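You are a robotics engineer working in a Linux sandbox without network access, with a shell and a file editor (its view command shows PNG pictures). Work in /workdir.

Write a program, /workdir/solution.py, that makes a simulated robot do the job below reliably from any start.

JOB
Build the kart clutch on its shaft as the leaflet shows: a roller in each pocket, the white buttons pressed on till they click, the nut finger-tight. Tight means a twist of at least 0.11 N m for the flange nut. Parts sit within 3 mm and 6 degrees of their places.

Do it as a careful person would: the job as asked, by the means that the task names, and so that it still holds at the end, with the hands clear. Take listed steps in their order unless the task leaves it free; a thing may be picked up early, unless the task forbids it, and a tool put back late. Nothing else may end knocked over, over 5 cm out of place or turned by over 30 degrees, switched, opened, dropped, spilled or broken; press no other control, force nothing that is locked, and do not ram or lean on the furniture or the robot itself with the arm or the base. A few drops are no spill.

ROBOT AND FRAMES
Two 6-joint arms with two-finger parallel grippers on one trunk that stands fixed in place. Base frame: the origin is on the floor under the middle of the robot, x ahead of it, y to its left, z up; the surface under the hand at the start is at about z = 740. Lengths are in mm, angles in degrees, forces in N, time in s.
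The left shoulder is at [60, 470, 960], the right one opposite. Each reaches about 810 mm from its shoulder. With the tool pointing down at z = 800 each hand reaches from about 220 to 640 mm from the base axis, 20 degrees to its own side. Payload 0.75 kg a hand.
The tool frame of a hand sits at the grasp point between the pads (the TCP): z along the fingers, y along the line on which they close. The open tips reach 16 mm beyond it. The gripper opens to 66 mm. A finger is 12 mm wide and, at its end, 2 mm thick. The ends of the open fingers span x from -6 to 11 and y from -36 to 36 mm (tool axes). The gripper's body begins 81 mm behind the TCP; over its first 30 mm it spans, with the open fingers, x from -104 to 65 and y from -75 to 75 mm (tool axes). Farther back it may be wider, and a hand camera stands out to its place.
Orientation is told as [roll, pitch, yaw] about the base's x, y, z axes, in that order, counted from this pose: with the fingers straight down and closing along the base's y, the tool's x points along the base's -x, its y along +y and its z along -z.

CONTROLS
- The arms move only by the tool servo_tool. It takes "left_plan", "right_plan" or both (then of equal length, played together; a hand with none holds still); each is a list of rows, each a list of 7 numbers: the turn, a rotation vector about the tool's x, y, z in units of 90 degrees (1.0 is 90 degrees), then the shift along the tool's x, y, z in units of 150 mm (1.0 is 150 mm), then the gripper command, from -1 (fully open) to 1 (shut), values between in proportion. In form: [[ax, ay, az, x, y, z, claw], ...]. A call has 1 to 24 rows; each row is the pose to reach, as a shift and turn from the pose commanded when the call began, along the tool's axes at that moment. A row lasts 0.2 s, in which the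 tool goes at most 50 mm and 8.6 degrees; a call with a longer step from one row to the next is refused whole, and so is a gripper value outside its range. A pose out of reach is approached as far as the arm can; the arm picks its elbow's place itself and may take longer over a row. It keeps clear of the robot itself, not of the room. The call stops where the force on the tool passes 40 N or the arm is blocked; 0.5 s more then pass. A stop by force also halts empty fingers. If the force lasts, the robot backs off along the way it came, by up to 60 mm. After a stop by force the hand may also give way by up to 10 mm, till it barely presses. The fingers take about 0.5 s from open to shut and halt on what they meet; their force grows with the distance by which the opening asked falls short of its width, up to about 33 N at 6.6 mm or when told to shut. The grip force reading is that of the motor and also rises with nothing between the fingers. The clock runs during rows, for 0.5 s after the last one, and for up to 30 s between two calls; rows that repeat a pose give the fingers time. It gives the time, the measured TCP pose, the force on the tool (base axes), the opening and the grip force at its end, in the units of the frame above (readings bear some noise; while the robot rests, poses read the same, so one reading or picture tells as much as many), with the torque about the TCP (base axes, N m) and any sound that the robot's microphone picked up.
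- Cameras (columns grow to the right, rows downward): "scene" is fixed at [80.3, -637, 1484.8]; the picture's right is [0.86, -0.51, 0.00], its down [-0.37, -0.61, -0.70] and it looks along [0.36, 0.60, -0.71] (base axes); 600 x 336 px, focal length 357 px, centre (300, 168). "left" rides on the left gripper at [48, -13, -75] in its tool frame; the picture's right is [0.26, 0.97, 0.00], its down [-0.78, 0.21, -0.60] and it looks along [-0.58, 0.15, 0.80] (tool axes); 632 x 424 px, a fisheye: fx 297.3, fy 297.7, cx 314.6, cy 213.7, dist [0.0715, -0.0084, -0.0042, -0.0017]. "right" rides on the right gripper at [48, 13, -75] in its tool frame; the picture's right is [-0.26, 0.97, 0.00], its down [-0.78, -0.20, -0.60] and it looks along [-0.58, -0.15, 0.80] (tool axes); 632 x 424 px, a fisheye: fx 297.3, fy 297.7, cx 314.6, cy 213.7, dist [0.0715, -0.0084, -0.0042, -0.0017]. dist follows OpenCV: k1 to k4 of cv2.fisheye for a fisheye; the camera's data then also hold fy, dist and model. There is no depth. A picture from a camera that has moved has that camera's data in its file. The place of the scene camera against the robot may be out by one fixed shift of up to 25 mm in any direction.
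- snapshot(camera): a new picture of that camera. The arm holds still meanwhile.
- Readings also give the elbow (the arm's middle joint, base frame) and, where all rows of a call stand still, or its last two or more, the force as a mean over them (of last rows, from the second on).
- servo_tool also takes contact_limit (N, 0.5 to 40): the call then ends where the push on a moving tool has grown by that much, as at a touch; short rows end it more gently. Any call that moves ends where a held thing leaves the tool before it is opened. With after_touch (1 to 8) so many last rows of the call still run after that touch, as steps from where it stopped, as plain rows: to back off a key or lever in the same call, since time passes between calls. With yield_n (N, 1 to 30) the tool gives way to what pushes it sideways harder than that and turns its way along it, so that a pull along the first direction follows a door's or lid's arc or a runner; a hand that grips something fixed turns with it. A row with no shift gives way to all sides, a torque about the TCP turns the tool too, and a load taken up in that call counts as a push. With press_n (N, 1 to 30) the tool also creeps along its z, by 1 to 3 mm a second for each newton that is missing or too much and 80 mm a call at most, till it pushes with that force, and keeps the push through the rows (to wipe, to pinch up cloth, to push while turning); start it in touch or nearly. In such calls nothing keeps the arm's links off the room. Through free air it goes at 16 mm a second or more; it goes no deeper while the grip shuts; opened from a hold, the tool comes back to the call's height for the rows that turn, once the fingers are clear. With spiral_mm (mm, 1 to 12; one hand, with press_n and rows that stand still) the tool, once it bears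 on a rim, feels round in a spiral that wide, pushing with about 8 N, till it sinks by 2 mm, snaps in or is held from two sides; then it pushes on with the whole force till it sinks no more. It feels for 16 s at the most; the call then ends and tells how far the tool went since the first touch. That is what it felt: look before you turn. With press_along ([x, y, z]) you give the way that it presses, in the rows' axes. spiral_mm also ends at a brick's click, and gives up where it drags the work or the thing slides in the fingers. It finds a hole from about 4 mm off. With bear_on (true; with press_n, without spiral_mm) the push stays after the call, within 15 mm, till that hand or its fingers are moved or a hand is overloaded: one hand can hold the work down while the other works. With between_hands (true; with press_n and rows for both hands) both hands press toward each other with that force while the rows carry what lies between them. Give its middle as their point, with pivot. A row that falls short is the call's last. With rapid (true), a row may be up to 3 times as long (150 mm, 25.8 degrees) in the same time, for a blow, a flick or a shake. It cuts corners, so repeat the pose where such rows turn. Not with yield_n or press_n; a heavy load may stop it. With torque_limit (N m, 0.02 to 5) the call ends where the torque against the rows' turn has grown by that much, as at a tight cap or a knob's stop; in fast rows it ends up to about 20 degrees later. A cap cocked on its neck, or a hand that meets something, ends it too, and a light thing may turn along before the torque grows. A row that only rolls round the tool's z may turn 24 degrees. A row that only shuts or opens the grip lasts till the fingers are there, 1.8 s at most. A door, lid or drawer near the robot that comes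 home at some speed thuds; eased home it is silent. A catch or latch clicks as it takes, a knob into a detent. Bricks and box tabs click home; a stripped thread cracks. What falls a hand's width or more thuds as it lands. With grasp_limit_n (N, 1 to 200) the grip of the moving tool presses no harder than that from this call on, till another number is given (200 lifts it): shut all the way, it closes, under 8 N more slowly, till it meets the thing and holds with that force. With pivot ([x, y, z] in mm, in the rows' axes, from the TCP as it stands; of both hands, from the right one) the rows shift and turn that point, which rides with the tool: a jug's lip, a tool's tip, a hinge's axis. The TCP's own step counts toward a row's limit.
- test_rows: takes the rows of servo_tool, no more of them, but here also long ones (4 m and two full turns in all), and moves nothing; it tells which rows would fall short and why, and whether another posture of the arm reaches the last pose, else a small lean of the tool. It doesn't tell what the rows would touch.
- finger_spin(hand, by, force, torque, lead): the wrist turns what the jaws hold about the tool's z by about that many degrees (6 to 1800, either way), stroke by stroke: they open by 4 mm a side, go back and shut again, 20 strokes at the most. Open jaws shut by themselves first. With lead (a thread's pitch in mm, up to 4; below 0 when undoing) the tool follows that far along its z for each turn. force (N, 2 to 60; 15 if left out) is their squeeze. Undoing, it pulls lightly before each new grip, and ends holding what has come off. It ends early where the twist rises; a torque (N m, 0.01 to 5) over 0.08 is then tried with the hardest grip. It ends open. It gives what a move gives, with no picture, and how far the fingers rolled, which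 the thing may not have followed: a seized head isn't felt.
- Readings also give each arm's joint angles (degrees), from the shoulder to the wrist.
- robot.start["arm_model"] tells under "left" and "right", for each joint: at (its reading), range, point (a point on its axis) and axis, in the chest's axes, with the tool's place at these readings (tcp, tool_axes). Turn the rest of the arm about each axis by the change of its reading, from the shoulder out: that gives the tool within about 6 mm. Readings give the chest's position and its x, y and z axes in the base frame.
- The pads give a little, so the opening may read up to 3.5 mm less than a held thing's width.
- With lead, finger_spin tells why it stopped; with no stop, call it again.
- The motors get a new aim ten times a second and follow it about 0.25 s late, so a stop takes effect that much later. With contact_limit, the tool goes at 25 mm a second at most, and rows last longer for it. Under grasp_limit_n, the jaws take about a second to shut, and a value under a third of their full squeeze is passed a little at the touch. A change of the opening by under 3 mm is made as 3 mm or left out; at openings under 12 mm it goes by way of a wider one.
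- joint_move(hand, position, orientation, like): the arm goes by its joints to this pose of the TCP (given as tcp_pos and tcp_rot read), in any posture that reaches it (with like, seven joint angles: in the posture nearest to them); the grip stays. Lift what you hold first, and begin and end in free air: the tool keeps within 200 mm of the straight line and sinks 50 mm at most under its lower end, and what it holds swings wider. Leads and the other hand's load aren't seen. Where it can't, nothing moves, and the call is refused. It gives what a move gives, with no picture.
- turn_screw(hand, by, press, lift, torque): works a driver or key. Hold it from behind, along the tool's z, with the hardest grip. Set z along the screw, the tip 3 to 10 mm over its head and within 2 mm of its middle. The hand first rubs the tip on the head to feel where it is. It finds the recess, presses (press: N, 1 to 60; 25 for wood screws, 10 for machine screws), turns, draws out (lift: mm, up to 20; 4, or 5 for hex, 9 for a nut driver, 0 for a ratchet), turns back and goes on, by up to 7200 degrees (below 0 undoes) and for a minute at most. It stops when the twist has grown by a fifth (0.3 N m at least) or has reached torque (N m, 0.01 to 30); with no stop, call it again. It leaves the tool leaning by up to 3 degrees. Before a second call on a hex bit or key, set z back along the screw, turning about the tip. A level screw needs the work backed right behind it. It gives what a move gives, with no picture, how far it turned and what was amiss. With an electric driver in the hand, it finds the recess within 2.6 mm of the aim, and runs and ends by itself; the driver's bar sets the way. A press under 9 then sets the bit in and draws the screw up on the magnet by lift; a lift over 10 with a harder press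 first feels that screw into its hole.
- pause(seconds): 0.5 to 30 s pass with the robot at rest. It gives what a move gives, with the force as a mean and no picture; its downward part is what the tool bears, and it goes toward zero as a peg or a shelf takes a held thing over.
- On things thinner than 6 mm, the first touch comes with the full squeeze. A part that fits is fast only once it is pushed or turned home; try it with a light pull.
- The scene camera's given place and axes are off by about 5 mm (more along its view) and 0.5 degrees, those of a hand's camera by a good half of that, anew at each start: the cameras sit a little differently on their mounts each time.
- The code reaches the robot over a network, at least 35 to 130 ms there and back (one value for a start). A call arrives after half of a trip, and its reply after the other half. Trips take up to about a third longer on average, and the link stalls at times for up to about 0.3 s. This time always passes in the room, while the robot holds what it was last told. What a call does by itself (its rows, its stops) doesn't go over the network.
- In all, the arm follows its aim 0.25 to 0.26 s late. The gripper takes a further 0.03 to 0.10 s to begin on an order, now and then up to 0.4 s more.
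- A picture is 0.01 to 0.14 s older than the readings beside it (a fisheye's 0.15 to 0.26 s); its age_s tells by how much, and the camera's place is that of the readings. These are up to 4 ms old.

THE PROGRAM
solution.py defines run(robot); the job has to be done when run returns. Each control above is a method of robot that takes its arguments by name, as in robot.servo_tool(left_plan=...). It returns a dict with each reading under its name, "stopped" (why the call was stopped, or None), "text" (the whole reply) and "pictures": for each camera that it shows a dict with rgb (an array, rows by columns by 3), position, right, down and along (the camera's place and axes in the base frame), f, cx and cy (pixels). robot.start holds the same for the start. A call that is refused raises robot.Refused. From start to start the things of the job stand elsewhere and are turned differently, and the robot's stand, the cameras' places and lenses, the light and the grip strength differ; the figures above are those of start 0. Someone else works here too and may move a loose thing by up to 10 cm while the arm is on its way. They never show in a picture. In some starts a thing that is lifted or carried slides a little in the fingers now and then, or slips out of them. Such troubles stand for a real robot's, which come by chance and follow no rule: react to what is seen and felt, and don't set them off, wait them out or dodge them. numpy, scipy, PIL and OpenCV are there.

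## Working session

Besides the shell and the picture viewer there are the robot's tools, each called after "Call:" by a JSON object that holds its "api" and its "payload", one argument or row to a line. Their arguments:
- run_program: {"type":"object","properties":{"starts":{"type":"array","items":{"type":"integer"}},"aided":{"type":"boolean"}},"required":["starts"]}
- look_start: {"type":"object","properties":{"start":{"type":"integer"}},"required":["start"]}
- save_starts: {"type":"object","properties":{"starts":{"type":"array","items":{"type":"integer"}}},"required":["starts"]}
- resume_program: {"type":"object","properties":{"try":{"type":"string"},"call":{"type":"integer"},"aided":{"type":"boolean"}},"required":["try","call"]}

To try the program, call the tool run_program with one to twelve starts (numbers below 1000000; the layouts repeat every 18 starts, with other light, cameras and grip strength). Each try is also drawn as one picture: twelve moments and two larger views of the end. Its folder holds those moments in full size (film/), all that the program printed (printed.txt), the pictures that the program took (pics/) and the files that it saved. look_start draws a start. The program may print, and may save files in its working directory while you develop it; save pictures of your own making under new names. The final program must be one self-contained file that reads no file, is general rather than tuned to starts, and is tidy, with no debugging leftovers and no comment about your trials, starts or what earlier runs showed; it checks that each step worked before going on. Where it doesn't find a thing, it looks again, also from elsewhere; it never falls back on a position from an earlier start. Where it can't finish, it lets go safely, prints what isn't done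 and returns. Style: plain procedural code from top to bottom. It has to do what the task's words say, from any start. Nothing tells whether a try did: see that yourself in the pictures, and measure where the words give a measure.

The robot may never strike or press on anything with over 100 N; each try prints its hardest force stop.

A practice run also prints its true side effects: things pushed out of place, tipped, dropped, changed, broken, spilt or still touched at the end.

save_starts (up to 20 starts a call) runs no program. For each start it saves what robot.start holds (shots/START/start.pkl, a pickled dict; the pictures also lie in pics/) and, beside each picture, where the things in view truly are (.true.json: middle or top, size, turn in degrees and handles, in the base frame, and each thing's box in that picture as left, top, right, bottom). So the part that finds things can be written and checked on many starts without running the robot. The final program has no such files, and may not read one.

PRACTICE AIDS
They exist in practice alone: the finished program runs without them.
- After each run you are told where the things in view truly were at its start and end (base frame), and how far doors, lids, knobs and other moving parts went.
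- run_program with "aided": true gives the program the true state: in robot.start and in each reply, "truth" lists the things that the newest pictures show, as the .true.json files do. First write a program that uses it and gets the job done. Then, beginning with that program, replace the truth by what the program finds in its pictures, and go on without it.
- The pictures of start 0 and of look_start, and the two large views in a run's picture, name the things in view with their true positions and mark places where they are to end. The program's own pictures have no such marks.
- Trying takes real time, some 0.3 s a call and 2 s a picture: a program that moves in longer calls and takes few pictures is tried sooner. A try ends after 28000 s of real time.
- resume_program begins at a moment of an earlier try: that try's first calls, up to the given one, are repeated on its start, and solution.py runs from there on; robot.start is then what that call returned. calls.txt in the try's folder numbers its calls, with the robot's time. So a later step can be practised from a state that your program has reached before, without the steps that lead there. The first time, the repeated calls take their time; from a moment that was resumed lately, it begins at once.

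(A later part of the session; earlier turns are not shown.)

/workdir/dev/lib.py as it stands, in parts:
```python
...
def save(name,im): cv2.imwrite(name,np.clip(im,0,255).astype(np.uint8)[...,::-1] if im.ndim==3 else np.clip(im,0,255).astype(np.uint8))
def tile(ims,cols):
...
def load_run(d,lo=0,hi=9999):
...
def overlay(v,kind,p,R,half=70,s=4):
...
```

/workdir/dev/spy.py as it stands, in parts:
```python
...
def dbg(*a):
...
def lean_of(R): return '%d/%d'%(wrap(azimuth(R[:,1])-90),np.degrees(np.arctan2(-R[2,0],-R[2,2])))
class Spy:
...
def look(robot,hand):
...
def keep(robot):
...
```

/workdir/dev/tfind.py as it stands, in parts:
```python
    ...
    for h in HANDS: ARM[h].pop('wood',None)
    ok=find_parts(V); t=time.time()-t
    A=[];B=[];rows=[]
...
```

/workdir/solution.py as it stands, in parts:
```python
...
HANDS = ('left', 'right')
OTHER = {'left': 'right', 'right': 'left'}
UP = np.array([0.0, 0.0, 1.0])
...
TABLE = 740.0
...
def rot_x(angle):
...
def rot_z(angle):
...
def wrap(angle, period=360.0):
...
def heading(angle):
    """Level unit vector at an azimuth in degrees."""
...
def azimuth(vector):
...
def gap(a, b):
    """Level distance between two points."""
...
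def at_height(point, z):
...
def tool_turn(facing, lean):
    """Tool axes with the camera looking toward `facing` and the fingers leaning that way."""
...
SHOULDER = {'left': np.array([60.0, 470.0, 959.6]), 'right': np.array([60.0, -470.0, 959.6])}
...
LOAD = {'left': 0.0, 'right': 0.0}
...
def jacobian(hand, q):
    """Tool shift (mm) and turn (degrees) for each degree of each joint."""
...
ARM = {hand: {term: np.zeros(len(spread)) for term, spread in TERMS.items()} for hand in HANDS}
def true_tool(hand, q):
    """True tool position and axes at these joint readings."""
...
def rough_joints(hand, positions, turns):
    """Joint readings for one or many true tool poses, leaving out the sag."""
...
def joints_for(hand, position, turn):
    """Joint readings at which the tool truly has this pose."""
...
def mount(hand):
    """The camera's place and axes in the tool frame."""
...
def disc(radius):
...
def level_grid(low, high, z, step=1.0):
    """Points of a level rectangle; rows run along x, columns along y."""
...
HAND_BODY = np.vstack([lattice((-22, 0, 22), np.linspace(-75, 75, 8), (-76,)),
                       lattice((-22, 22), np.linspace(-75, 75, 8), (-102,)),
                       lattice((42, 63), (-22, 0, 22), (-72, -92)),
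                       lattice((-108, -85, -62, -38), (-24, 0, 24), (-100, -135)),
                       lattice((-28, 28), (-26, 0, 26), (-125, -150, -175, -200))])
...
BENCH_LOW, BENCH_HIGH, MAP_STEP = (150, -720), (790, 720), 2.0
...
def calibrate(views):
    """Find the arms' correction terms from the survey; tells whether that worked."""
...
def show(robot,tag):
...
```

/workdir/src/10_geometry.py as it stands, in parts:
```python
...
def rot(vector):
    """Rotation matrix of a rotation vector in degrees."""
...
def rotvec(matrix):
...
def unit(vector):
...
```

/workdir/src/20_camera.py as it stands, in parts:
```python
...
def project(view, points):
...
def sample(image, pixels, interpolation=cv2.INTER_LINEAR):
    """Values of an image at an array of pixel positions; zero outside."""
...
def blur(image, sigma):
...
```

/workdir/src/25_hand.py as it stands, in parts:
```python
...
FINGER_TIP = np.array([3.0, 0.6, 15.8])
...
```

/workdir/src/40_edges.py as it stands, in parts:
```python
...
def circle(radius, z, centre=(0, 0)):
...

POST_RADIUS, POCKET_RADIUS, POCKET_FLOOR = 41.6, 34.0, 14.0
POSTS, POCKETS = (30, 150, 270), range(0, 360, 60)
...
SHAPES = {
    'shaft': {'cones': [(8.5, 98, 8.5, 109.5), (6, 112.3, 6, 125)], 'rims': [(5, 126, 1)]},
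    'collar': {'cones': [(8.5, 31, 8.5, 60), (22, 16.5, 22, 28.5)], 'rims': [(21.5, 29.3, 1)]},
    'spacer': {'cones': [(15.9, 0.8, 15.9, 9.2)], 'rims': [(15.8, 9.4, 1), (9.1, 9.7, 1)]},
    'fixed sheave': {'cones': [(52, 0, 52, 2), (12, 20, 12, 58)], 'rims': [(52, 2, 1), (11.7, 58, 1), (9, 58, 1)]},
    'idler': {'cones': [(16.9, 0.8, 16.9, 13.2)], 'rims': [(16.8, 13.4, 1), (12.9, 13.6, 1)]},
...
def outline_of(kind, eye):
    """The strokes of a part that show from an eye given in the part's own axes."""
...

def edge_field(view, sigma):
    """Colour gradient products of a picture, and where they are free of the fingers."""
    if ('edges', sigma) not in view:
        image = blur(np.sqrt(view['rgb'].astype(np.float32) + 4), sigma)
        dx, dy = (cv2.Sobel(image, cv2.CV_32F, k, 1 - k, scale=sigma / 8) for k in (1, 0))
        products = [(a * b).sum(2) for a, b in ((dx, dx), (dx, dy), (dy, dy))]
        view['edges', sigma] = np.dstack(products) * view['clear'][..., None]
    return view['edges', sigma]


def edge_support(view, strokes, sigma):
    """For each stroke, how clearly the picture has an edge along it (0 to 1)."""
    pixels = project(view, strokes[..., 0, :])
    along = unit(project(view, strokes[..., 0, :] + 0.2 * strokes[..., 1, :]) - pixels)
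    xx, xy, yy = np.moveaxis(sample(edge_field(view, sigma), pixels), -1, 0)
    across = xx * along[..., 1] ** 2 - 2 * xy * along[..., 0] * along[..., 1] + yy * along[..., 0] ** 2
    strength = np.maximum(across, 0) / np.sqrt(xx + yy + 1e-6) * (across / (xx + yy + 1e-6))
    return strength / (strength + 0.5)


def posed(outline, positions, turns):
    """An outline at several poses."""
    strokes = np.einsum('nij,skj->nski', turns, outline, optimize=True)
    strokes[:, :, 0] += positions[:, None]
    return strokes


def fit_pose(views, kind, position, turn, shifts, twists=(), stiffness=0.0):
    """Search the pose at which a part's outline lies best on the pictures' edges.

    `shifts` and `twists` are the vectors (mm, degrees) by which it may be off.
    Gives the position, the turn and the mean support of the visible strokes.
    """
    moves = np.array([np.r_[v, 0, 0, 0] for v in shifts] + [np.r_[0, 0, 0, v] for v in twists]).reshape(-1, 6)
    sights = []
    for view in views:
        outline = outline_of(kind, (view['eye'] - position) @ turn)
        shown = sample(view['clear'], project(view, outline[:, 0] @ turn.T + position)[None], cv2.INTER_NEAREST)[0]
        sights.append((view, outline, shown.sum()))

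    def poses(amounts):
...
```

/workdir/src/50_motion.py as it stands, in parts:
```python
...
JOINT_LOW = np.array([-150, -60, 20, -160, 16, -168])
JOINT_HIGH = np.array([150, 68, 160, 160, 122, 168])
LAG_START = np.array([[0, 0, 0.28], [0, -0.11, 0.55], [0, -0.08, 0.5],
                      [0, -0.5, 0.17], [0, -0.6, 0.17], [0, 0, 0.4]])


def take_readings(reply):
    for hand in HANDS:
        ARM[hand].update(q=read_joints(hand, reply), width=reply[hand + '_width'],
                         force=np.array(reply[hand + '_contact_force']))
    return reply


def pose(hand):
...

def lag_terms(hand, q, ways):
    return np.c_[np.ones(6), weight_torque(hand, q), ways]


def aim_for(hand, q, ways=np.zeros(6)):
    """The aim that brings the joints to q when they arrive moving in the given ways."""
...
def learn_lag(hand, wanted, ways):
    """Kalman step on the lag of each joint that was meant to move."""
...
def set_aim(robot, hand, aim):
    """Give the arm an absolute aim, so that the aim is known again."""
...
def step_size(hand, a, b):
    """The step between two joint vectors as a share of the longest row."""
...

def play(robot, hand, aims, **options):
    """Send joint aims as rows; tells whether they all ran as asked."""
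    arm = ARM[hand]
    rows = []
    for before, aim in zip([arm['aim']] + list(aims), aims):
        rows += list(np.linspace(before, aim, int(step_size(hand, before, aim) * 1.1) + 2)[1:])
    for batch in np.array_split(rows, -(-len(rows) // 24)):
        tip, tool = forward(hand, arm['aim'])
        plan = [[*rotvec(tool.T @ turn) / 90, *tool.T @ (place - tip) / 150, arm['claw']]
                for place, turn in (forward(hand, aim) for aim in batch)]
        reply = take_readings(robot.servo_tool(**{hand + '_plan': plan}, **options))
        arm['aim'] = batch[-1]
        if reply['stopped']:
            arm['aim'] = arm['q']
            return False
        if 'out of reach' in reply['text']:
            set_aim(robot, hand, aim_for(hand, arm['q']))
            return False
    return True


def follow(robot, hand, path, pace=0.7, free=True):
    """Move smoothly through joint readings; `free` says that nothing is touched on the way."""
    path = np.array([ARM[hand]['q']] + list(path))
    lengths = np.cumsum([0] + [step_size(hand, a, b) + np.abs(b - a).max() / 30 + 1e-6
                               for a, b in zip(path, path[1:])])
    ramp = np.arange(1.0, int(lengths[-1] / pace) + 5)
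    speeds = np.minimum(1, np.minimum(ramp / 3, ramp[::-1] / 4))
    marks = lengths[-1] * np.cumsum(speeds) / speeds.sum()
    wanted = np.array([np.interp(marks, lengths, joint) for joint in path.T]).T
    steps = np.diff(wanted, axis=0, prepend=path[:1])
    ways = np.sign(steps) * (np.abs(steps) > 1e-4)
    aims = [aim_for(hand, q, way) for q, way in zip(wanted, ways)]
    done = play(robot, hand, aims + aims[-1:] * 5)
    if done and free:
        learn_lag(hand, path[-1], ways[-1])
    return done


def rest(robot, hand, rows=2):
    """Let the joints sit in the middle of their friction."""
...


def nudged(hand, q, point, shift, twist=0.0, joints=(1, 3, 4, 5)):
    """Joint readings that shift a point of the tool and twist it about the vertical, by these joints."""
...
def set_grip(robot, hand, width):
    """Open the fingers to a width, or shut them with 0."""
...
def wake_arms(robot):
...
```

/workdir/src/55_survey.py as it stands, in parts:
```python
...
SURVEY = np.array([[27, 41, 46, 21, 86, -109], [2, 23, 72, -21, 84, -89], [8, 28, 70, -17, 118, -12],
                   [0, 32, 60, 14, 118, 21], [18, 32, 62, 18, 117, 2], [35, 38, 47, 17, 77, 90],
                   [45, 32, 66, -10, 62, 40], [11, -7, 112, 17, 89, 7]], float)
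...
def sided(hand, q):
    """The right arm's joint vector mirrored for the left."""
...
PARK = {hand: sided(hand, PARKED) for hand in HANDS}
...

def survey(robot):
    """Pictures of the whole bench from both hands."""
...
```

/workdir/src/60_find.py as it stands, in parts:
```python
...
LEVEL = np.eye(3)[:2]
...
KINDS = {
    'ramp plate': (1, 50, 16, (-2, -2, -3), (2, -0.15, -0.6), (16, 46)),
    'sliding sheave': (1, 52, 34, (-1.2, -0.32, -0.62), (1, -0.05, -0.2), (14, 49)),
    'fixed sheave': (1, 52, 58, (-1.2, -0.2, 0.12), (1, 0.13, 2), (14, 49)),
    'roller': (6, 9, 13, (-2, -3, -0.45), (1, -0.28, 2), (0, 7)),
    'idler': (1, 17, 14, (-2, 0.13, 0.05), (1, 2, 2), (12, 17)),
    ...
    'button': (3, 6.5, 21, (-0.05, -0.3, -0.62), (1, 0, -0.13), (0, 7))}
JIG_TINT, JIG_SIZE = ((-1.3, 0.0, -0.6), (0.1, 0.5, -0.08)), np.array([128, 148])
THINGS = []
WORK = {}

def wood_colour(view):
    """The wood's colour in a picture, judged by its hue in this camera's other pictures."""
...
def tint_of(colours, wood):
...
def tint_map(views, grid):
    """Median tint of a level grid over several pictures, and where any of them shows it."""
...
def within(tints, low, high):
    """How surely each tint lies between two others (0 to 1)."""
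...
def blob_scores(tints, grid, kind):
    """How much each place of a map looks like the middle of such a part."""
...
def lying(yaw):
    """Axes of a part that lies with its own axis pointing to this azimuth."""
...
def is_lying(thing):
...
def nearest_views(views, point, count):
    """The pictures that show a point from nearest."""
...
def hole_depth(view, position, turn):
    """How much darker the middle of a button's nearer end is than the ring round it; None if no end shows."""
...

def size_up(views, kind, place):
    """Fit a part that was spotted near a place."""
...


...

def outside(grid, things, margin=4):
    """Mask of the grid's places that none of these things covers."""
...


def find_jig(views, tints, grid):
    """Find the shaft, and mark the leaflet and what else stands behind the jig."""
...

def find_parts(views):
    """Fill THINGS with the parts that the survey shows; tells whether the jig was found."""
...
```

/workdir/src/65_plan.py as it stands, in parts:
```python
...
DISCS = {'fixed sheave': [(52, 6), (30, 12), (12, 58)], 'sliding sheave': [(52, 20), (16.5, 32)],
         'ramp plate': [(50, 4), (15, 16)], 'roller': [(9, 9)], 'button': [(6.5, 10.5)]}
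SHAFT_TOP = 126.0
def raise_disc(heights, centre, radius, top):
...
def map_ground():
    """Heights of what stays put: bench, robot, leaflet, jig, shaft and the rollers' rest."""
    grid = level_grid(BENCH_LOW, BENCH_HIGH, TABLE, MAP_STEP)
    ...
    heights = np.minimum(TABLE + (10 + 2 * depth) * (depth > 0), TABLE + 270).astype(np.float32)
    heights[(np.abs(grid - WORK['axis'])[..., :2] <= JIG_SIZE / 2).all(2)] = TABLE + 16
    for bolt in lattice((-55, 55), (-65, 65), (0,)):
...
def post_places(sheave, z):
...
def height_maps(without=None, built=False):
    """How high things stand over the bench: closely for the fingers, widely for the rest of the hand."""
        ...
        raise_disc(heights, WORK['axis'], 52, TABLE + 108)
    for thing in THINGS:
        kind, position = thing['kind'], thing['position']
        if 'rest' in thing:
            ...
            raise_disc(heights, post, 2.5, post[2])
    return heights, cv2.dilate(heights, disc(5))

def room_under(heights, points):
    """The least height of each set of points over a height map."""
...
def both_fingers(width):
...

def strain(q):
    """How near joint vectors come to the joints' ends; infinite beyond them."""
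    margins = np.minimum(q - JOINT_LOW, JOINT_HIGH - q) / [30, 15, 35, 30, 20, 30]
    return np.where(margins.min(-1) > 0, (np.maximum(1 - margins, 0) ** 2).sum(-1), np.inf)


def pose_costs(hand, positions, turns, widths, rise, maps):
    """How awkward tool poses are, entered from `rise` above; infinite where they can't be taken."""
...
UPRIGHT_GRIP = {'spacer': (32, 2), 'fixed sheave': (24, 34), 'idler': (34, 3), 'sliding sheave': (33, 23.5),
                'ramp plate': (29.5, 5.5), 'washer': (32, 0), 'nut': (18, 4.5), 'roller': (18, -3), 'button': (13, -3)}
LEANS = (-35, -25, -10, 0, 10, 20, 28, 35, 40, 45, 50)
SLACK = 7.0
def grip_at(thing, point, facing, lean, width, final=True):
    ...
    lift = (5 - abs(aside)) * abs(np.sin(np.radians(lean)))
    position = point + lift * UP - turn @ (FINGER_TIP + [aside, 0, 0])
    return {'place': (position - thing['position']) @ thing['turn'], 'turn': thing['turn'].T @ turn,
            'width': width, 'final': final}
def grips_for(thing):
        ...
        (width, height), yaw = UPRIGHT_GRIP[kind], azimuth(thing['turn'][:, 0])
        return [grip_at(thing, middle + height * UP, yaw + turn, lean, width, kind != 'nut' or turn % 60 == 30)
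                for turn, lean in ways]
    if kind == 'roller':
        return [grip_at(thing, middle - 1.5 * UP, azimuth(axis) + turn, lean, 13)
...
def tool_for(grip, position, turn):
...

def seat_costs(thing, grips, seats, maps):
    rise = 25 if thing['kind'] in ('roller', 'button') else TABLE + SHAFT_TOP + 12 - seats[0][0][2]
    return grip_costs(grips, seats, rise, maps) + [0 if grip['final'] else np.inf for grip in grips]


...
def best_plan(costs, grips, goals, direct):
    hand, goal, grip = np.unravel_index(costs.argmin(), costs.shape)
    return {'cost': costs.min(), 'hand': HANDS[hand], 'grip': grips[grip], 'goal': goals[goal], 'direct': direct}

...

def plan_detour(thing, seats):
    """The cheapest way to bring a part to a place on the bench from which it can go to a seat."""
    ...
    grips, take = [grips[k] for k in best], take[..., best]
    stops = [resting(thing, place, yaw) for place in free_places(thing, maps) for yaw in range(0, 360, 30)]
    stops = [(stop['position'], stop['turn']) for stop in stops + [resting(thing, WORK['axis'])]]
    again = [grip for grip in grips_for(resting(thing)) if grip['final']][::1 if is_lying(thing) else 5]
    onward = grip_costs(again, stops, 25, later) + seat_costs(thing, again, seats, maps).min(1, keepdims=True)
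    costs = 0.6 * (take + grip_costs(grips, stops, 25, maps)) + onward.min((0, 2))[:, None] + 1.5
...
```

```bash
cd /workdir; cut -c1-260 runs/021_start5/dbg.txt | grep -v 'axis by'
```

```text
372 recalled 0.19
372 [38.3 33.  75.3  0.3 73.8  7.4]
373 turn 0 True 119.71 120.40 [ 0.2 -0.5  1.7] [ 1.1  0.2 -5. ] [0.15, -0.04, 0.09] 18.00
374  [('thick ', [444.0, -160.0, 856.0], -34.0, 0, [854.0, 859.0]), ('flange', [445.0, -160.0, 872.0], 58.0, 0, [864.0, 879.0])]
378 back [ 1.9 -0.1  4.7] [ 1.1  1.1 -0.2] [0.01, 0.0, 0.0] 23.00
379 turn 1 True 119.98 120.40 [-0.1 -0.9  5. ] [7.9 5.1 0.1] [-0.06, -0.04, 0.06] 23.00
380  [('thick ', [444.0, -160.0, 856.0], -34.0, 0, [854.0, 859.0]), ('flange', [445.0, -160.0, 871.0], -49.0, 0, [864.0, 878.0])]
384 back [1.8 0.5 2.7] [2.4 1.4 3.4] [-0.08, 0.09, -0.03] 18.70
385 turn 2 True 119.97 120.40 [ 0.3 -1.5  2.9] [ 3.1  3.2 -1.2] [0.04, 0.05, 0.07] 18.40
386  [('thick ', [444.0, -160.0, 856.0], -34.0, 0, [854.0, 859.0]), ('flange', [445.0, -160.0, 871.0], -178.0, 0, [864.0, 878.0])]
390 back [ 1.1 -0.2  5.6] [ 3.6  2.7 -0.5] [-0.05, 0.0, 0.02] 23.00
391 turn 3 True 119.66 120.40 [0.  0.3 6. ] [ 3.2  2.5 -0.5] [-0.03, 0.03, 0.15] 23.00
392  [('thick ', [444.0, -160.0, 856.0], -34.0, 0, [854.0, 859.0]), ('flange', [445.0, -160.0, 870.0], 73.0, 0, [863.0, 877.0])]
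396 back [2.2 0.7 4.3] [2.3 2.4 2.7] [0.11, 0.14, 0.05] 19.10
397 turn 4 True 119.87 120.40 [ 0.1 -2.5  4.4] [ 4.9  3.6 -1.5] [0.14, -0.05, 0.12] 18.70
398  [('thick ', [444.0, -160.0, 856.0], -34.0, 0, [854.0, 859.0]), ('flange', [445.0, -160.0, 870.0], -54.0, 0, [863.0, 877.0])]
402 back [1.3 0.3 4.5] [1.9 1.4 3.4] [0.12, 0.11, 0.02] 18.40
403 turn 5 True 120.20 120.40 [ 0.1 -0.8  5.2] [4.7 4.  0.4] [-0.08, 0.12, 0.09] 18.40
404  [('thick ', [444.0, -160.0, 856.0], -34.0, 0, [854.0, 859.0]), ('flange', [445.0, -160.0, 869.0], 180.0, 0, [862.0, 876.0])]
408 back [ 0.8 -0.3  5.6] [-0.3 -0.9  0.3] [0.14, -0.06, 0.02] 18.00
409 turn 6 True 119.97 120.40 [-0.1 -0.3  6.4] [ 6.1  3.6 -0.5] [-0.09, 0.25, 0.09] 18.40
410  [('thick ', [444.0, -160.0, 856.0], -34.0, 0, [854.0, 859.0]), ('flange', [445.0, -160.0, 869.0], 58.0, 0, [861.0, 876.0])]
414 back [1.8 0.3 6. ] [3.6 3.5 3.8] [-0.01, 0.03, -0.03] 18.00
415 turn 7 True 120.28 120.40 [-0.2 -1.4  6.4] [6.3 4.5 0.9] [0.1, 0.28, 0.12] 18.40
416  [('thick ', [444.0, -160.0, 856.0], -34.0, 0, [854.0, 859.0]), ('flange', [445.0, -160.0, 868.0], -62.0, 0, [861.0, 875.0])]
420 back [2.4 0.6 7.1] [2.  0.2 2.3] [0.06, 0.11, 0.02] 18.00
421 turn 8 True 119.86 120.40 [-0.3 -2.   7.3] [ 7.4  5.6 -0.2] [-0.12, 0.15, 0.14] 18.40
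422  [('thick ', [444.0, -160.0, 856.0], -34.0, 0, [854.0, 859.0]), ('flange', [445.0, -160.0, 868.0], 178.0, 0, [860.0, 875.0])]
426 back [1.4 0.1 8.8] [1.2 1.5 0.1] [0.0, -0.04, 0.0] 23.80
427 turn 9 True 120.09 120.40 [ 0.8 -0.6  8. ] [4.  3.7 0.6] [0.04, 0.24, 0.06] 20.90
428  [('thick ', [444.0, -160.0, 856.0], -34.0, 0, [854.0, 859.0]), ('flange', [445.0, -160.0, 867.0], 67.0, 0, [860.0, 874.0])]
432 back [ 2.   0.3 10. ] [2.  1.2 0.8] [0.09, 0.14, 0.0] 23.00
433 turn 10 True 119.79 120.40 [-0.1 -0.3  9.9] [6.3 4.1 0.5] [-0.11, -0.12, 0.11] 23.00
434  [('thick ', [444.0, -160.0, 856.0], -34.0, 0, [854.0, 859.0]), ('flange', [445.0, -160.0, 867.0], -44.0, 0, [860.0, 874.0])]
438 back [ 2.3  0.5 10.5] [ 2.1  1.2 -0.2] [0.04, -0.02, 0.01] 23.00
439 turn 11 True 120.19 120.40 [ 0.7 -1.5  9.7] [ 4.9  5.3 -0.7] [0.14, 0.28, 0.19] 21.20
440  [('thick ', [444.0, -161.0, 856.0], -27.0, 0, [854.0, 859.0]), ('flange', [445.0, -160.0, 866.0], -170.0, 0, [859.0, 873.0])]
444 back [ 2.6  0.6 10.7] [3.4 2.8 3.2] [-0.03, 0.04, -0.05] 23.00
445   !! servo_tool stopped in row 6 (right hand): the torque grew by the amount asked; the commanded pose is now the measured one stopped in row 6 (right hand): the torque grew by the amount asked; the commanded pose is now the measured one
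445 turn 12 False 22.47 22.47 [ 2.6 -0.2 10.3] [-1.6 -0.4  0.4] [0.09, 0.01, -0.01] 23.00
446  [('thick ', [444.0, -161.0, 856.0], -27.0, 0, [854.0, 859.0]), ('flange', [445.0, -160.0, 866.0], 178.0, 0, [859.0, 873.0])]
446 kept
447 step 22.28 23.17 [-0.07, 0.06, 0.15] 23.00 32.80
448 step 22.78 23.87 [-0.12, 0.12, 0.17] 23.00 33.50
449 step 23.59 24.57 [-0.05, 0.07, 0.18] 23.00 33.30
450 step 23.96 25.27 [-0.08, 0.06, 0.24] 23.00 32.80
451 step 24.87 25.97 [-0.05, 0.11, 0.28] 23.00 33.00
452 step 25.08 26.67 [-0.05, -0.08, 0.4] 23.00 32.80
453 step 25.86 27.37 [-0.05, -0.06, 0.4] 23.00 32.90
454 step 26.39 28.07 [-0.02, 0.09, 0.34] 23.00 33.10
455 step 27.97 28.77 [-0.04, 0.02, 0.15] 23.00 33.00
456 step 28.24 29.47 [-0.08, 0.03, 0.21] 23.00 33.10
457 step 29.25 30.17 [0.02, 0.02, 0.1] 23.00 33.50
458 step 30.09 30.87 [-0.03, 0.02, 0.11] 23.00 33.00
459 step 30.56 31.57 [-0.04, 0.0, 0.16] 23.00 33.00
460 step 31.57 32.27 [-0.01, 0.01, 0.11] 23.00 33.00
461 step 31.98 32.97 [0.0, 0.0, 0.15] 22.70 32.70
462 step 32.88 33.67 [-0.07, 0.06, 0.13] 22.70 33.20
463 step 33.48 34.37 [-0.06, 0.04, 0.16] 22.70 33.10
464 step 34.08 35.07 [-0.06, 0.07, 0.17] 22.70 33.20
465 step 35.20 35.77 [0.01, 0.02, 0.05] 22.30 33.10
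466 step 35.68 36.47 [-0.02, 0.02, 0.08] 22.30 33.10
467 step 36.37 37.17 [-0.03, -0.02, 0.04] 22.30 32.80
468 step 36.87 37.87 [0.0, -0.02, 0.13] 22.30 33.10
469 step 37.66 38.57 [-0.03, 0.0, 0.16] 22.30 33.20
470 step 38.30 39.27 [0.0, 0.0, 0.16] 22.30 33.10
471  [('thick ', [444.0, -161.0, 856.0], -27.0, 0, [854.0, 859.0]), ('flange', [445.0, -160.0, 866.0], 177.0, 0, [859.0, 873.0])]
```

```bash
cd /workdir
python3 - <<'E'
p='src/40_edges.py'; s=open(p).read()
a=s.index('def edge_field'); 
s=s[:a]+'''def edge_field(view, sigma):
    """Colour gradient products of a picture, and where they are free of the fingers."""
    if ('edges', sigma) not in view:
        image = blur(np.sqrt(view['rgb'].astype(np.float32) + 4), sigma)
        dx, dy = (cv2.Sobel(image, cv2.CV_32F, k, 1 - k, scale=sigma / 8) for k in (1, 0))
        products = [(a * b).sum(2) for a, b in ((dx, dx), (dx, dy), (dy, dy))]
        view['edges', sigma] = np.dstack(products + [view['clear']])
    return view['edges', sigma]


def edge_support(view, strokes, sigma):
    """For each stroke, how clearly the picture has an edge along it (0 to 1), and whether it is in view."""
    pixels = project(view, strokes[..., 0, :])
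    along = unit(project(view, strokes[..., 0, :] + 0.2 * strokes[..., 1, :]) - pixels)
    xx, xy, yy, shown = np.moveaxis(sample(edge_field(view, sigma), pixels), -1, 0)
    across = xx * along[..., 1] ** 2 - 2 * xy * along[..., 0] * along[..., 1] + yy * along[..., 0] ** 2
    strength = np.maximum(across, 0) / np.sqrt(xx + yy + 1e-6) * (across / (xx + yy + 1e-6))
    return shown * strength / (strength + 0.5), shown


def posed(outline, positions, turns):
    """An outline at several poses."""
    strokes = np.einsum('nij,skj->nski', turns, outline, optimize=True)
    strokes[:, :, 0] += positions[:, None]
    return strokes


def fit_pose(views, kind, position, turn, shifts, twists=(), stiffness=0.0):
    """Search the pose at which a part's outline lies best on the pictures' edges.

    `shifts` and `twists` are the vectors (mm, degrees) by which it may be off.
    Gives the position, the turn and the mean support of the strokes in view.
    """
    moves = np.array([np.r_[v, 0, 0, 0] for v in shifts] + [np.r_[0, 0, 0, v] for v in twists]).reshape(-1, 6)
    outlines = [outline_of(kind, (view['eye'] - position) @ turn) for view in views]

    def poses(amounts):
        steps = amounts @ moves
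        return position + steps[:, :3], Rotation.from_rotvec(steps[:, 3:], degrees=True).as_matrix() @ turn

    def support(amounts, sigma):
        sums = sum(np.sum(edge_support(view, posed(outline, *poses(amounts)), sigma), -1)
                   for view, outline in zip(views, outlines))
        return sums[0] / np.maximum(sums[1], max(20, 0.9 * sums[1].mean()))

    chance = np.random.default_rng(0)
    amounts = chance.uniform(-1, 1, (150 * len(moves), len(moves)))
    for sigma in (2.4, 2.4, 1.5, 1.5, 0.9, 0.9, 0.9, 0.9):
        scores = support(amounts, sigma) - stiffness * (amounts ** 2).sum(1)
        best = amounts[np.argsort(-scores)[:4 + 3 * len(moves)]]
        scatter = chance.normal(size=(40 * len(moves), len(best))) @ (best - best[0]) * (1.3 / np.sqrt(len(best)))
        scatter += chance.normal(size=scatter.shape) * 0.008 * sigma
        amounts = np.vstack([best, np.clip(best[0] + scatter, -1, 1)])
    positions, turns = poses(best[:1])
    return positions[0], turns[0], support(best[:1], 0.9)[0]


'''
open(p,'w').write(s)
E
cat > dev/tinhand.py <<'E'
exec(open('/workdir/dev/lib.py').read())
rng=np.random.default_rng(1); ims=[]
for d,cs in (('017',(199,221,245)),('018',(247,312,391)),('019',(287,314)),('020',(360,))):
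  for c in cs:
    v=load_run('runs/%s_start5'%d,c,c)[0]; k,p,R=v['held']; x,y,z=v['tool'].T
    p=p-y*((p-v['tip']-v['tool']@FINGER_TIP)@y)
    out=[];C=[]
    for j in range(6):
        e=rng.uniform(-1,1,3)*(j>0); p1=p+3*e[0]*x+3*e[1]*z; R1=rot(6*e[2]*y)@R
        f=fit_pose([v],k,p1,R1,[6*x,0.7*y,6*z],[12*y],0.03)
        out.append('%5.1f %4.1f %3d %.2f|'%((f[0]-p)@x,(f[0]-p)@z,rotvec(f[1]@R.T)@y,f[2]))
        if j==0: ims.append(overlay(v,k,f[0],f[1],60 if k in('roller','button','nut') else 120,3 if k in('roller','button','nut') else 1))
    print(d,c,k[:6],*out,'%.2f'%fit_pose([v],k,p,R,[0.7*y,0.7*x])[2])
save('/tmp/a.png',tile(ims,3))
E
python3 dev/tinhand.py
```

```text
017 199 roller   1.3 -1.0   7 0.66|   2.7  0.4   1 0.55|   1.2 -0.8   7 0.66|   0.4  0.7   6 0.65|  -0.1  1.1   2 0.62|   1.2 -0.8   6 0.66| 0.61
017 221 roller  -3.2 -0.9   0 0.71|  -3.3 -0.7   4 0.70|   4.4  5.0   4 0.55|  -3.3 -1.0   3 0.70|  -3.3 -0.8   1 0.70|   4.4  4.9   4 0.53| 0.38
017 245 button   1.4 -2.4   1 0.59|   1.0 -1.5   0 0.58|   1.6 -2.6   1 0.59|   1.6 -2.5   1 0.59|   1.2 -1.8   1 0.59|   1.7 -2.7   1 0.59| 0.56
018 247 button   0.5 -0.8   0 0.57|   0.9 -1.0   0 0.57|   1.2 -1.8   1 0.56|   0.9 -1.0   0 0.58|   0.9 -1.1   0 0.56|   1.2 -2.0   0 0.57| 0.56
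018 312 button   0.0  0.0   1 0.48|  -7.4 -2.2   6 0.54|  -0.4  1.3   1 0.48|  -1.2 -4.3 -15 0.54|   2.0 -1.4   9 0.48|  -7.8 -2.6   2 0.58| 0.47
018 391 button  -4.1  0.3   0 0.49|  -4.2  0.5   0 0.50|  -4.4  0.8   0 0.50|  -4.1  0.3   0 0.49|  -3.8 -0.2   0 0.49|  -4.1  0.3   0 0.50| 0.29
019 287 ramp p   0.1  0.4   0 0.65|   0.1  0.4   0 0.65|   0.2  0.3   0 0.65|   0.1  0.4   0 0.65|   0.1  0.4   0 0.65|   0.1  0.4   0 0.65| 0.64
019 314 washer  -0.6  1.4   0 0.57|   0.8 -0.9   0 0.57|   0.8 -0.8   0 0.57|   0.9 -0.9   0 0.57|   0.3 -0.2  -3 0.56|   0.7 -0.8  -1 0.57| 0.55
020 360 nut   0.4 -1.9  -3 0.56|   0.3 -1.9  -3 0.56|   0.5 -2.1  -3 0.56|   0.6 -2.3  -3 0.56|   0.2 -1.7  -3 0.56|   0.6 -2.0  -2 0.55| 0.50
```

View /tmp/a.png

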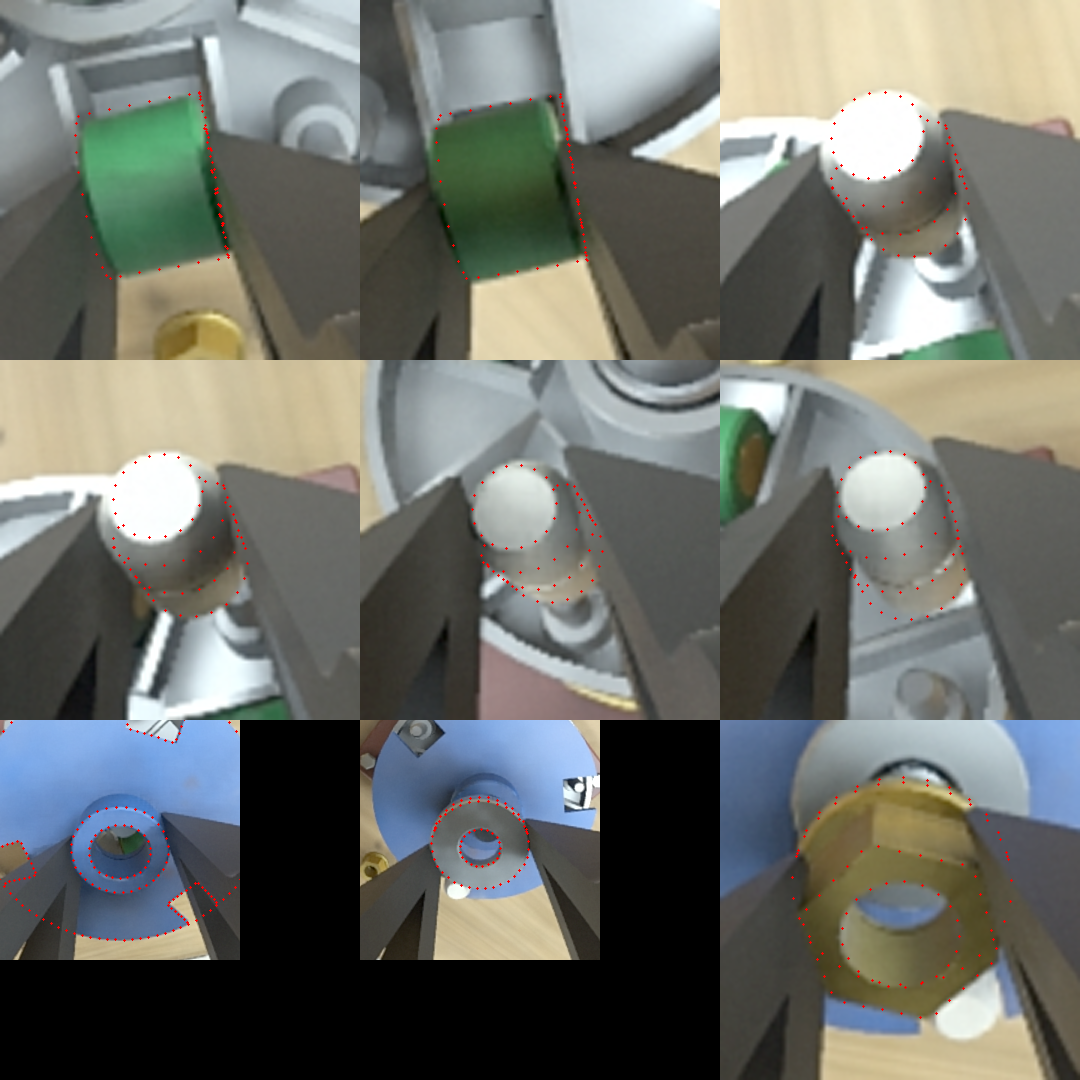

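```bash
cd /workdir; python3 - <<'E'
p='src/50_motion.py'; s=open(p).read()
s=s.replace('''                      [0, -0.5, 0.17], [0, -0.6, 0.17], [0, 0, 0.4]])

''','''                      [0, -0.5, 0.17], [0, -0.6, 0.17], [0, 0, 0.4]])
GIVE = np.array([0.25, 0.25, 0.18, 1.15, 1.4, 1.15])  # degrees for each N m
HELD = {'left': None, 'right': None}
HEARD = []

''')
s=s.replace('''                         force=np.array(reply[hand + '_contact_force']))
    return reply
''','''                         force=np.array(reply.get(hand + '_mean force', reply[hand + '_contact_force'])))
    HEARD.append(str(reply.get('heard', '')))
    return reply
''')
a=s.index('def play('); b=s.index('def rest(')
s=s[:a]+'''def play(robot, hand, aims, **options):
    """Send joint aims as rows; tells whether they all ran as asked."""
    arm = ARM[hand]
    aims = np.clip(aims, JOINT_LOW - 5, JOINT_HIGH + 1.6)
    rows = []
    for before, aim in zip([arm['aim']] + list(aims), aims):
        rows += list(np.linspace(before, aim, int(step_size(hand, before, aim) * 1.1) + 2)[1:])
    for batch in np.array_split(rows, -(-len(rows) // 24)):
        tip, tool = forward(hand, arm['aim'])
        plan = [[*rotvec(tool.T @ turn) / 90, *tool.T @ (place - tip) / 150, arm['claw']]
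                for place, turn in (forward(hand, aim) for aim in batch)]
        reply = take_readings(robot.servo_tool(**{hand + '_plan': plan}, **options))
        arm['aim'] = arm['q'] if reply['stopped'] else batch[-1]
        short = 'out of reach' in reply['text']
        if short:
            set_aim(robot, hand, aim_for(hand, arm['q']))
        if HELD[hand] and arm['width'] < HELD[hand]['grip']['width'] - 7:
            thing, HELD[hand], LOAD[hand] = HELD[hand], None, 0.0
            thing.update(position=pose(hand)[0], fitted=False, lost=True)
            raise RuntimeError('the %s slipped out of the fingers' % thing['kind'])
        if short or reply['stopped']:
            return False
    return True


def follow(robot, hand, path, pace=0.7, free=True, **options):
    """Move smoothly through joint readings; `free` says that nothing should be touched on the way."""
    path = np.array([ARM[hand]['q']] + list(path))
    lengths = np.cumsum([0] + [step_size(hand, a, b) + np.abs(b - a).max() / 30 + 1e-6
                               for a, b in zip(path, path[1:])])
    ramp = np.arange(1.0, int(lengths[-1] / pace) + 5)
    speeds = np.minimum(1, np.minimum(ramp / 3, ramp[::-1] / 4))
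    marks = lengths[-1] * np.cumsum(speeds) / speeds.sum()
    wanted = np.array([np.interp(marks, lengths, joint) for joint in path.T]).T
    steps = np.diff(wanted, axis=0, prepend=path[:1])
    ways = np.sign(steps) * (np.abs(steps) > 1e-4)
    aims = [aim_for(hand, q, way) for q, way in zip(wanted, ways)]
    done = play(robot, hand, aims + aims[-1:] * 5, **options)
    if free and not done:
        raise RuntimeError('the %s arm was held up on its way' % hand)
    if free and np.isfinite(strain(path[-1])):
        learn_lag(hand, path[-1], ways[-1])
    return done


def bear_down(robot, hand, point, q, force):
    """Aim so that a point of the tool, resting at these joint readings, pushes straight down."""
    slopes = jacobian(hand, q + ARM[hand]['offset'])
    levers = np.degrees(slopes[2]) + np.cross(slopes[3:].T, true_tool(hand, q)[1] @ point)[:, 2]
    bends = -force * levers / 1000 * GIVE
    aim = aim_for(hand, q, np.clip(bends / 0.3, -1, 1)) + bends
    return play(robot, hand, np.linspace(ARM[hand]['aim'], aim, 4)[[1, 2, 3, 3, 3, 3]])


'''+s[b:]
s=s.replace('''def lag_terms(hand''','''def strain(q):
    """How near joint vectors come to the joints' ends; infinite beyond them."""
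    margins = np.minimum(q - JOINT_LOW, JOINT_HIGH - q) / [30, 15, 35, 30, 20, 30]
    return np.where(margins.min(-1) > 0, (np.maximum(1 - margins, 0) ** 2).sum(-1), np.inf)


def lag_terms(hand''')
open(p,'w').write(s)

p='src/55_survey.py'; s=open(p).read()
a=s.index('def survey(')
s=s[:a]+'''def survey(robot, swing=0):
    """Pictures of the whole bench from both hands, the arms swung by this angle."""
    views = []
    for hand in HANDS:
        ARM[hand]['claw'] = -1.0
        follow(robot, hand, [PARK[hand]])
    for hand in HANDS:
        for q in SURVEY + [swing, 0, 0, 0, 0, 0]:
            follow(robot, hand, [sided(hand, q)])
            views.append(look(robot, hand))
        follow(robot, hand, [PARK[hand]])
    return views


def masked(view, points):
    """The picture without what these points enclose."""
    hidden = np.zeros_like(view['clear'])
    cv2.fillConvexPoly(hidden, cv2.convexHull(project(view, points).round().astype(np.int32)), 1)
    return dict({key: view[key] for key in ('hand', 'rgb', 'eye', 'axes')},
                clear=view['clear'] * (1 - cv2.dilate(hidden, disc(3))))


'''
open(p,'w').write(s)

p='src/40_edges.py'; s=open(p).read()
s=s.replace("POST_RADIUS, POCKET_RADIUS, POCKET_FLOOR = 41.6, 34.0, 14.0","POST_RADIUS, POCKET_RADIUS = 41.6, 36.5")
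s=s.replace("""    'shaft': {'cones': [(8.5, 98, 8.5, 109.5), (6, 112.3, 6, 125)], 'rims': [(5, 126, 1)]},
""","")
open(p,'w').write(s)

p='src/60_find.py'; s=open(p).read()
a=s.index('def size_up('); b=s.index('def outside(')
s=s[:a]+'''def likeness(view, kind, position, turn):
    """How much of a part at this pose has the part's hue in a picture (0 to 1)."""
    _, radius, height, low, high, (inner, outer) = KINDS[kind]
    if kind in ('roller', 'button'):
        points = position + circle(3, radius * 0.8)[:, 0]
    else:
        top = {'fixed sheave': 6, 'sliding sheave': 18, 'ramp plate': 4, 'nut': 8}.get(kind, height)
        points = position + circle((inner + outer) / 2, top)[:, 0] @ turn.T
    pixels = project(view, points)[None]
    shown = sample(view['clear'], pixels, cv2.INTER_NEAREST)[0] > 0
    tints = tint_of(sample(view['rgb'], pixels)[0].astype(np.float32), wood_colour(view))
    dbg('   tint', kind, np.round(100 * np.median(tints[shown], axis=0)) if shown.any() else None)
    return within(tints, (-9,) + low[1:], (9,) + high[1:])[shown].sum() / max(shown.sum(), 4)


def postures(kind, place):
    """The poses in which a part may rest at a place."""
    floor = TABLE + JIG_HEIGHT * (np.abs(place - WORK['axis'])[:2] < JIG_SIZE / 2).all()
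    if kind == 'roller':
        return [(at_height(place, floor + z), lying(yaw)) for z in (9, 17) for yaw in (0, 90)]
    if kind == 'button':
        return [(at_height(place, floor + 6.5), lying(yaw)) for yaw in range(0, 360, 90)]
    return [(at_height(place, floor), np.eye(3))]


def twists_for(kind, turn, angle):
    """The turn about the vertical that a picture can tell for a part."""
    return [angle * UP] if abs(turn[2, 2]) < 0.7 or 'marks' in SHAPES[kind] else []


def size_up(views, kind, place):
    """Fit a part that was spotted near a place."""
    views = nearest_views(views, place, 4)
    reach = 14 if kind == 'sliding sheave' else 7
    fits = [fit_pose(views, kind, position, turn, reach * LEVEL, twists_for(kind, turn, 60))
            for position, turn in postures(kind, place) if views]
    position, turn, support = max(fits, key=lambda fit: fit[2], default=(place, np.eye(3), 0))
    return {'kind': kind, 'position': position, 'turn': turn, 'support': support, 'fitted': False, 'lost': False}


def spot(views, tints, grid, free, kind, count):
    """The likeliest parts of a kind on the free places of a map."""
    scores = blob_scores(tints, grid, kind) * free
    found = []
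    while len(found) < count + 2 and scores.max() > 0.22:
        place = grid.reshape(-1, 3)[scores.argmax()]
        thing = size_up(views, kind, place)
        doubts = sum(gap(place, other) < 15 for other in WORK['mistaken'])
        thing['score'] = scores.max() * thing['support'] * 0.6 ** doubts
        dbg('   spot', kind, thing['position'], scores.max(), thing['support'])
        found.append(thing)
        scores[np.linalg.norm(grid - place, axis=2) < 2 * KINDS[kind][1] + 6] = 0
    return [thing for thing in sorted(found, key=lambda thing: -thing['score'])[:count] if thing['score'] > 0.1]


'''+s[b:]
s=s.replace("JIG_TINT, JIG_SIZE = ((-1.3, 0.0, -0.6), (0.1, 0.5, -0.08)), np.array([128, 148])\nTHINGS = []\nWORK = {}",
"JIG_TINT, JIG_SIZE, JIG_HEIGHT = ((-1.3, 0.0, -0.6), (0.1, 0.5, -0.08)), np.array([128, 148]), 16\nTHINGS = []\nWORK = {'mistaken': [], 'rests': []}")
a=s.index('def find_parts(')
s=s[:a]+'''def find_bench(views):
    """Find the jig and the part of the bench on which things may lie; tells whether that worked."""
    for hand in HANDS:
        ARM[hand]['wood'] = np.median([wood_colour(view) for view in views if view['hand'] == hand], axis=0)
    grid = level_grid(BENCH_LOW, BENCH_HIGH, TABLE + 8, MAP_STEP)
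    tints, seen = tint_map(views, grid)
    if not find_jig(views, tints, grid):
        return False
    wood = ((np.abs(tints) < [0.6, 0.1, 0.18]).all(2) & seen).astype(np.uint8)
    _, labels, boxes, _ = cv2.connectedComponentsWithStats(cv2.morphologyEx(wood, cv2.MORPH_OPEN, disc(6)))
    left, _, wide, _, _ = boxes[1 + boxes[1:, 4].argmax()]
    WORK['free'] = (WORK['leaflet'] == 0) & (np.abs(grid - WORK['axis'])[..., :2] > JIG_SIZE / 2).any(2)
    WORK['free'][:, :left + 4] = WORK['free'][:, left + wide - 4:] = WORK['free'][grid[..., 0] < 176] = False
    return True


def find_parts(views):
    """Add to THINGS those missing parts that the pictures show."""
    grid = level_grid(BENCH_LOW, BENCH_HIGH, TABLE + 8, MAP_STEP)
    tints, raised = (tint_map(views, grid + z * UP)[0] for z in (0, 12))
    for kind in KINDS:
        missing = KINDS[kind][0] - sum(thing['kind'] == kind for thing in THINGS)
        if missing:
            THINGS.extend(spot(views, raised if kind == 'roller' else tints, grid,
                               WORK['free'] & outside(grid, THINGS), kind, missing))
    WORK['rests'] += [thing['position'] for thing in loose('roller') if thing['position'][2] > TABLE + 13]


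def loose(kind):
    return [thing for thing in THINGS if thing['kind'] == kind and not thing['fitted'] and not thing['lost']]


def fitted(kind):
    return [thing for thing in THINGS if thing['kind'] == kind and thing['fitted']]


'''
open(p,'w').write(s)

p='src/65_plan.py'; s=open(p).read()
a=s.index('def strain('); b=s.index('def pose_costs(')
s=s[:a]+s[b:]
s=s.replace("bench, robot, leaflet, jig, shaft and the rollers' rest.","bench, robot, leaflet, jig and shaft.").replace(".all(2)] = TABLE + 16",".all(2)] = TABLE + JIG_HEIGHT")
a=s.index("    for thing in THINGS:\n        kind, position = thing['kind'], thing['position']"); b=s.index("    return heights, cv2.dilate")
s=s[:a]+'''    for rest_place in WORK['rests']:
        raise_disc(heights, rest_place, 44, TABLE + 12)
    for thing in THINGS:
        kind, position = thing['kind'], thing['position']
        for post in post_places(thing, 33.5) if kind == 'sliding sheave' and thing not in HELD.values() else []:
            raise_disc(heights, post, 2.5, post[2])
        if thing is not without and not thing['lost']:
            for radius, top in DISCS.get(kind, [KINDS[kind][1:3]]):
                raise_disc(heights, position, radius + 4 * (kind == 'button' and is_lying(thing)), position[2] + top)
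'''+s[b:]
s=s.replace("and thing not in HELD.values() else","and not any(HELD.values()) or thing['fitted'] else") if 0 else s
s=s.replace("""        for post in post_places(thing, 33.5) if kind == 'sliding sheave' and thing not in HELD.values() else []:
            raise_disc(heights, post, 2.5, post[2])
""","""        if kind == 'sliding sheave' and all(thing is not held for held in HELD.values()):
            for post in post_places(thing, 33.5):
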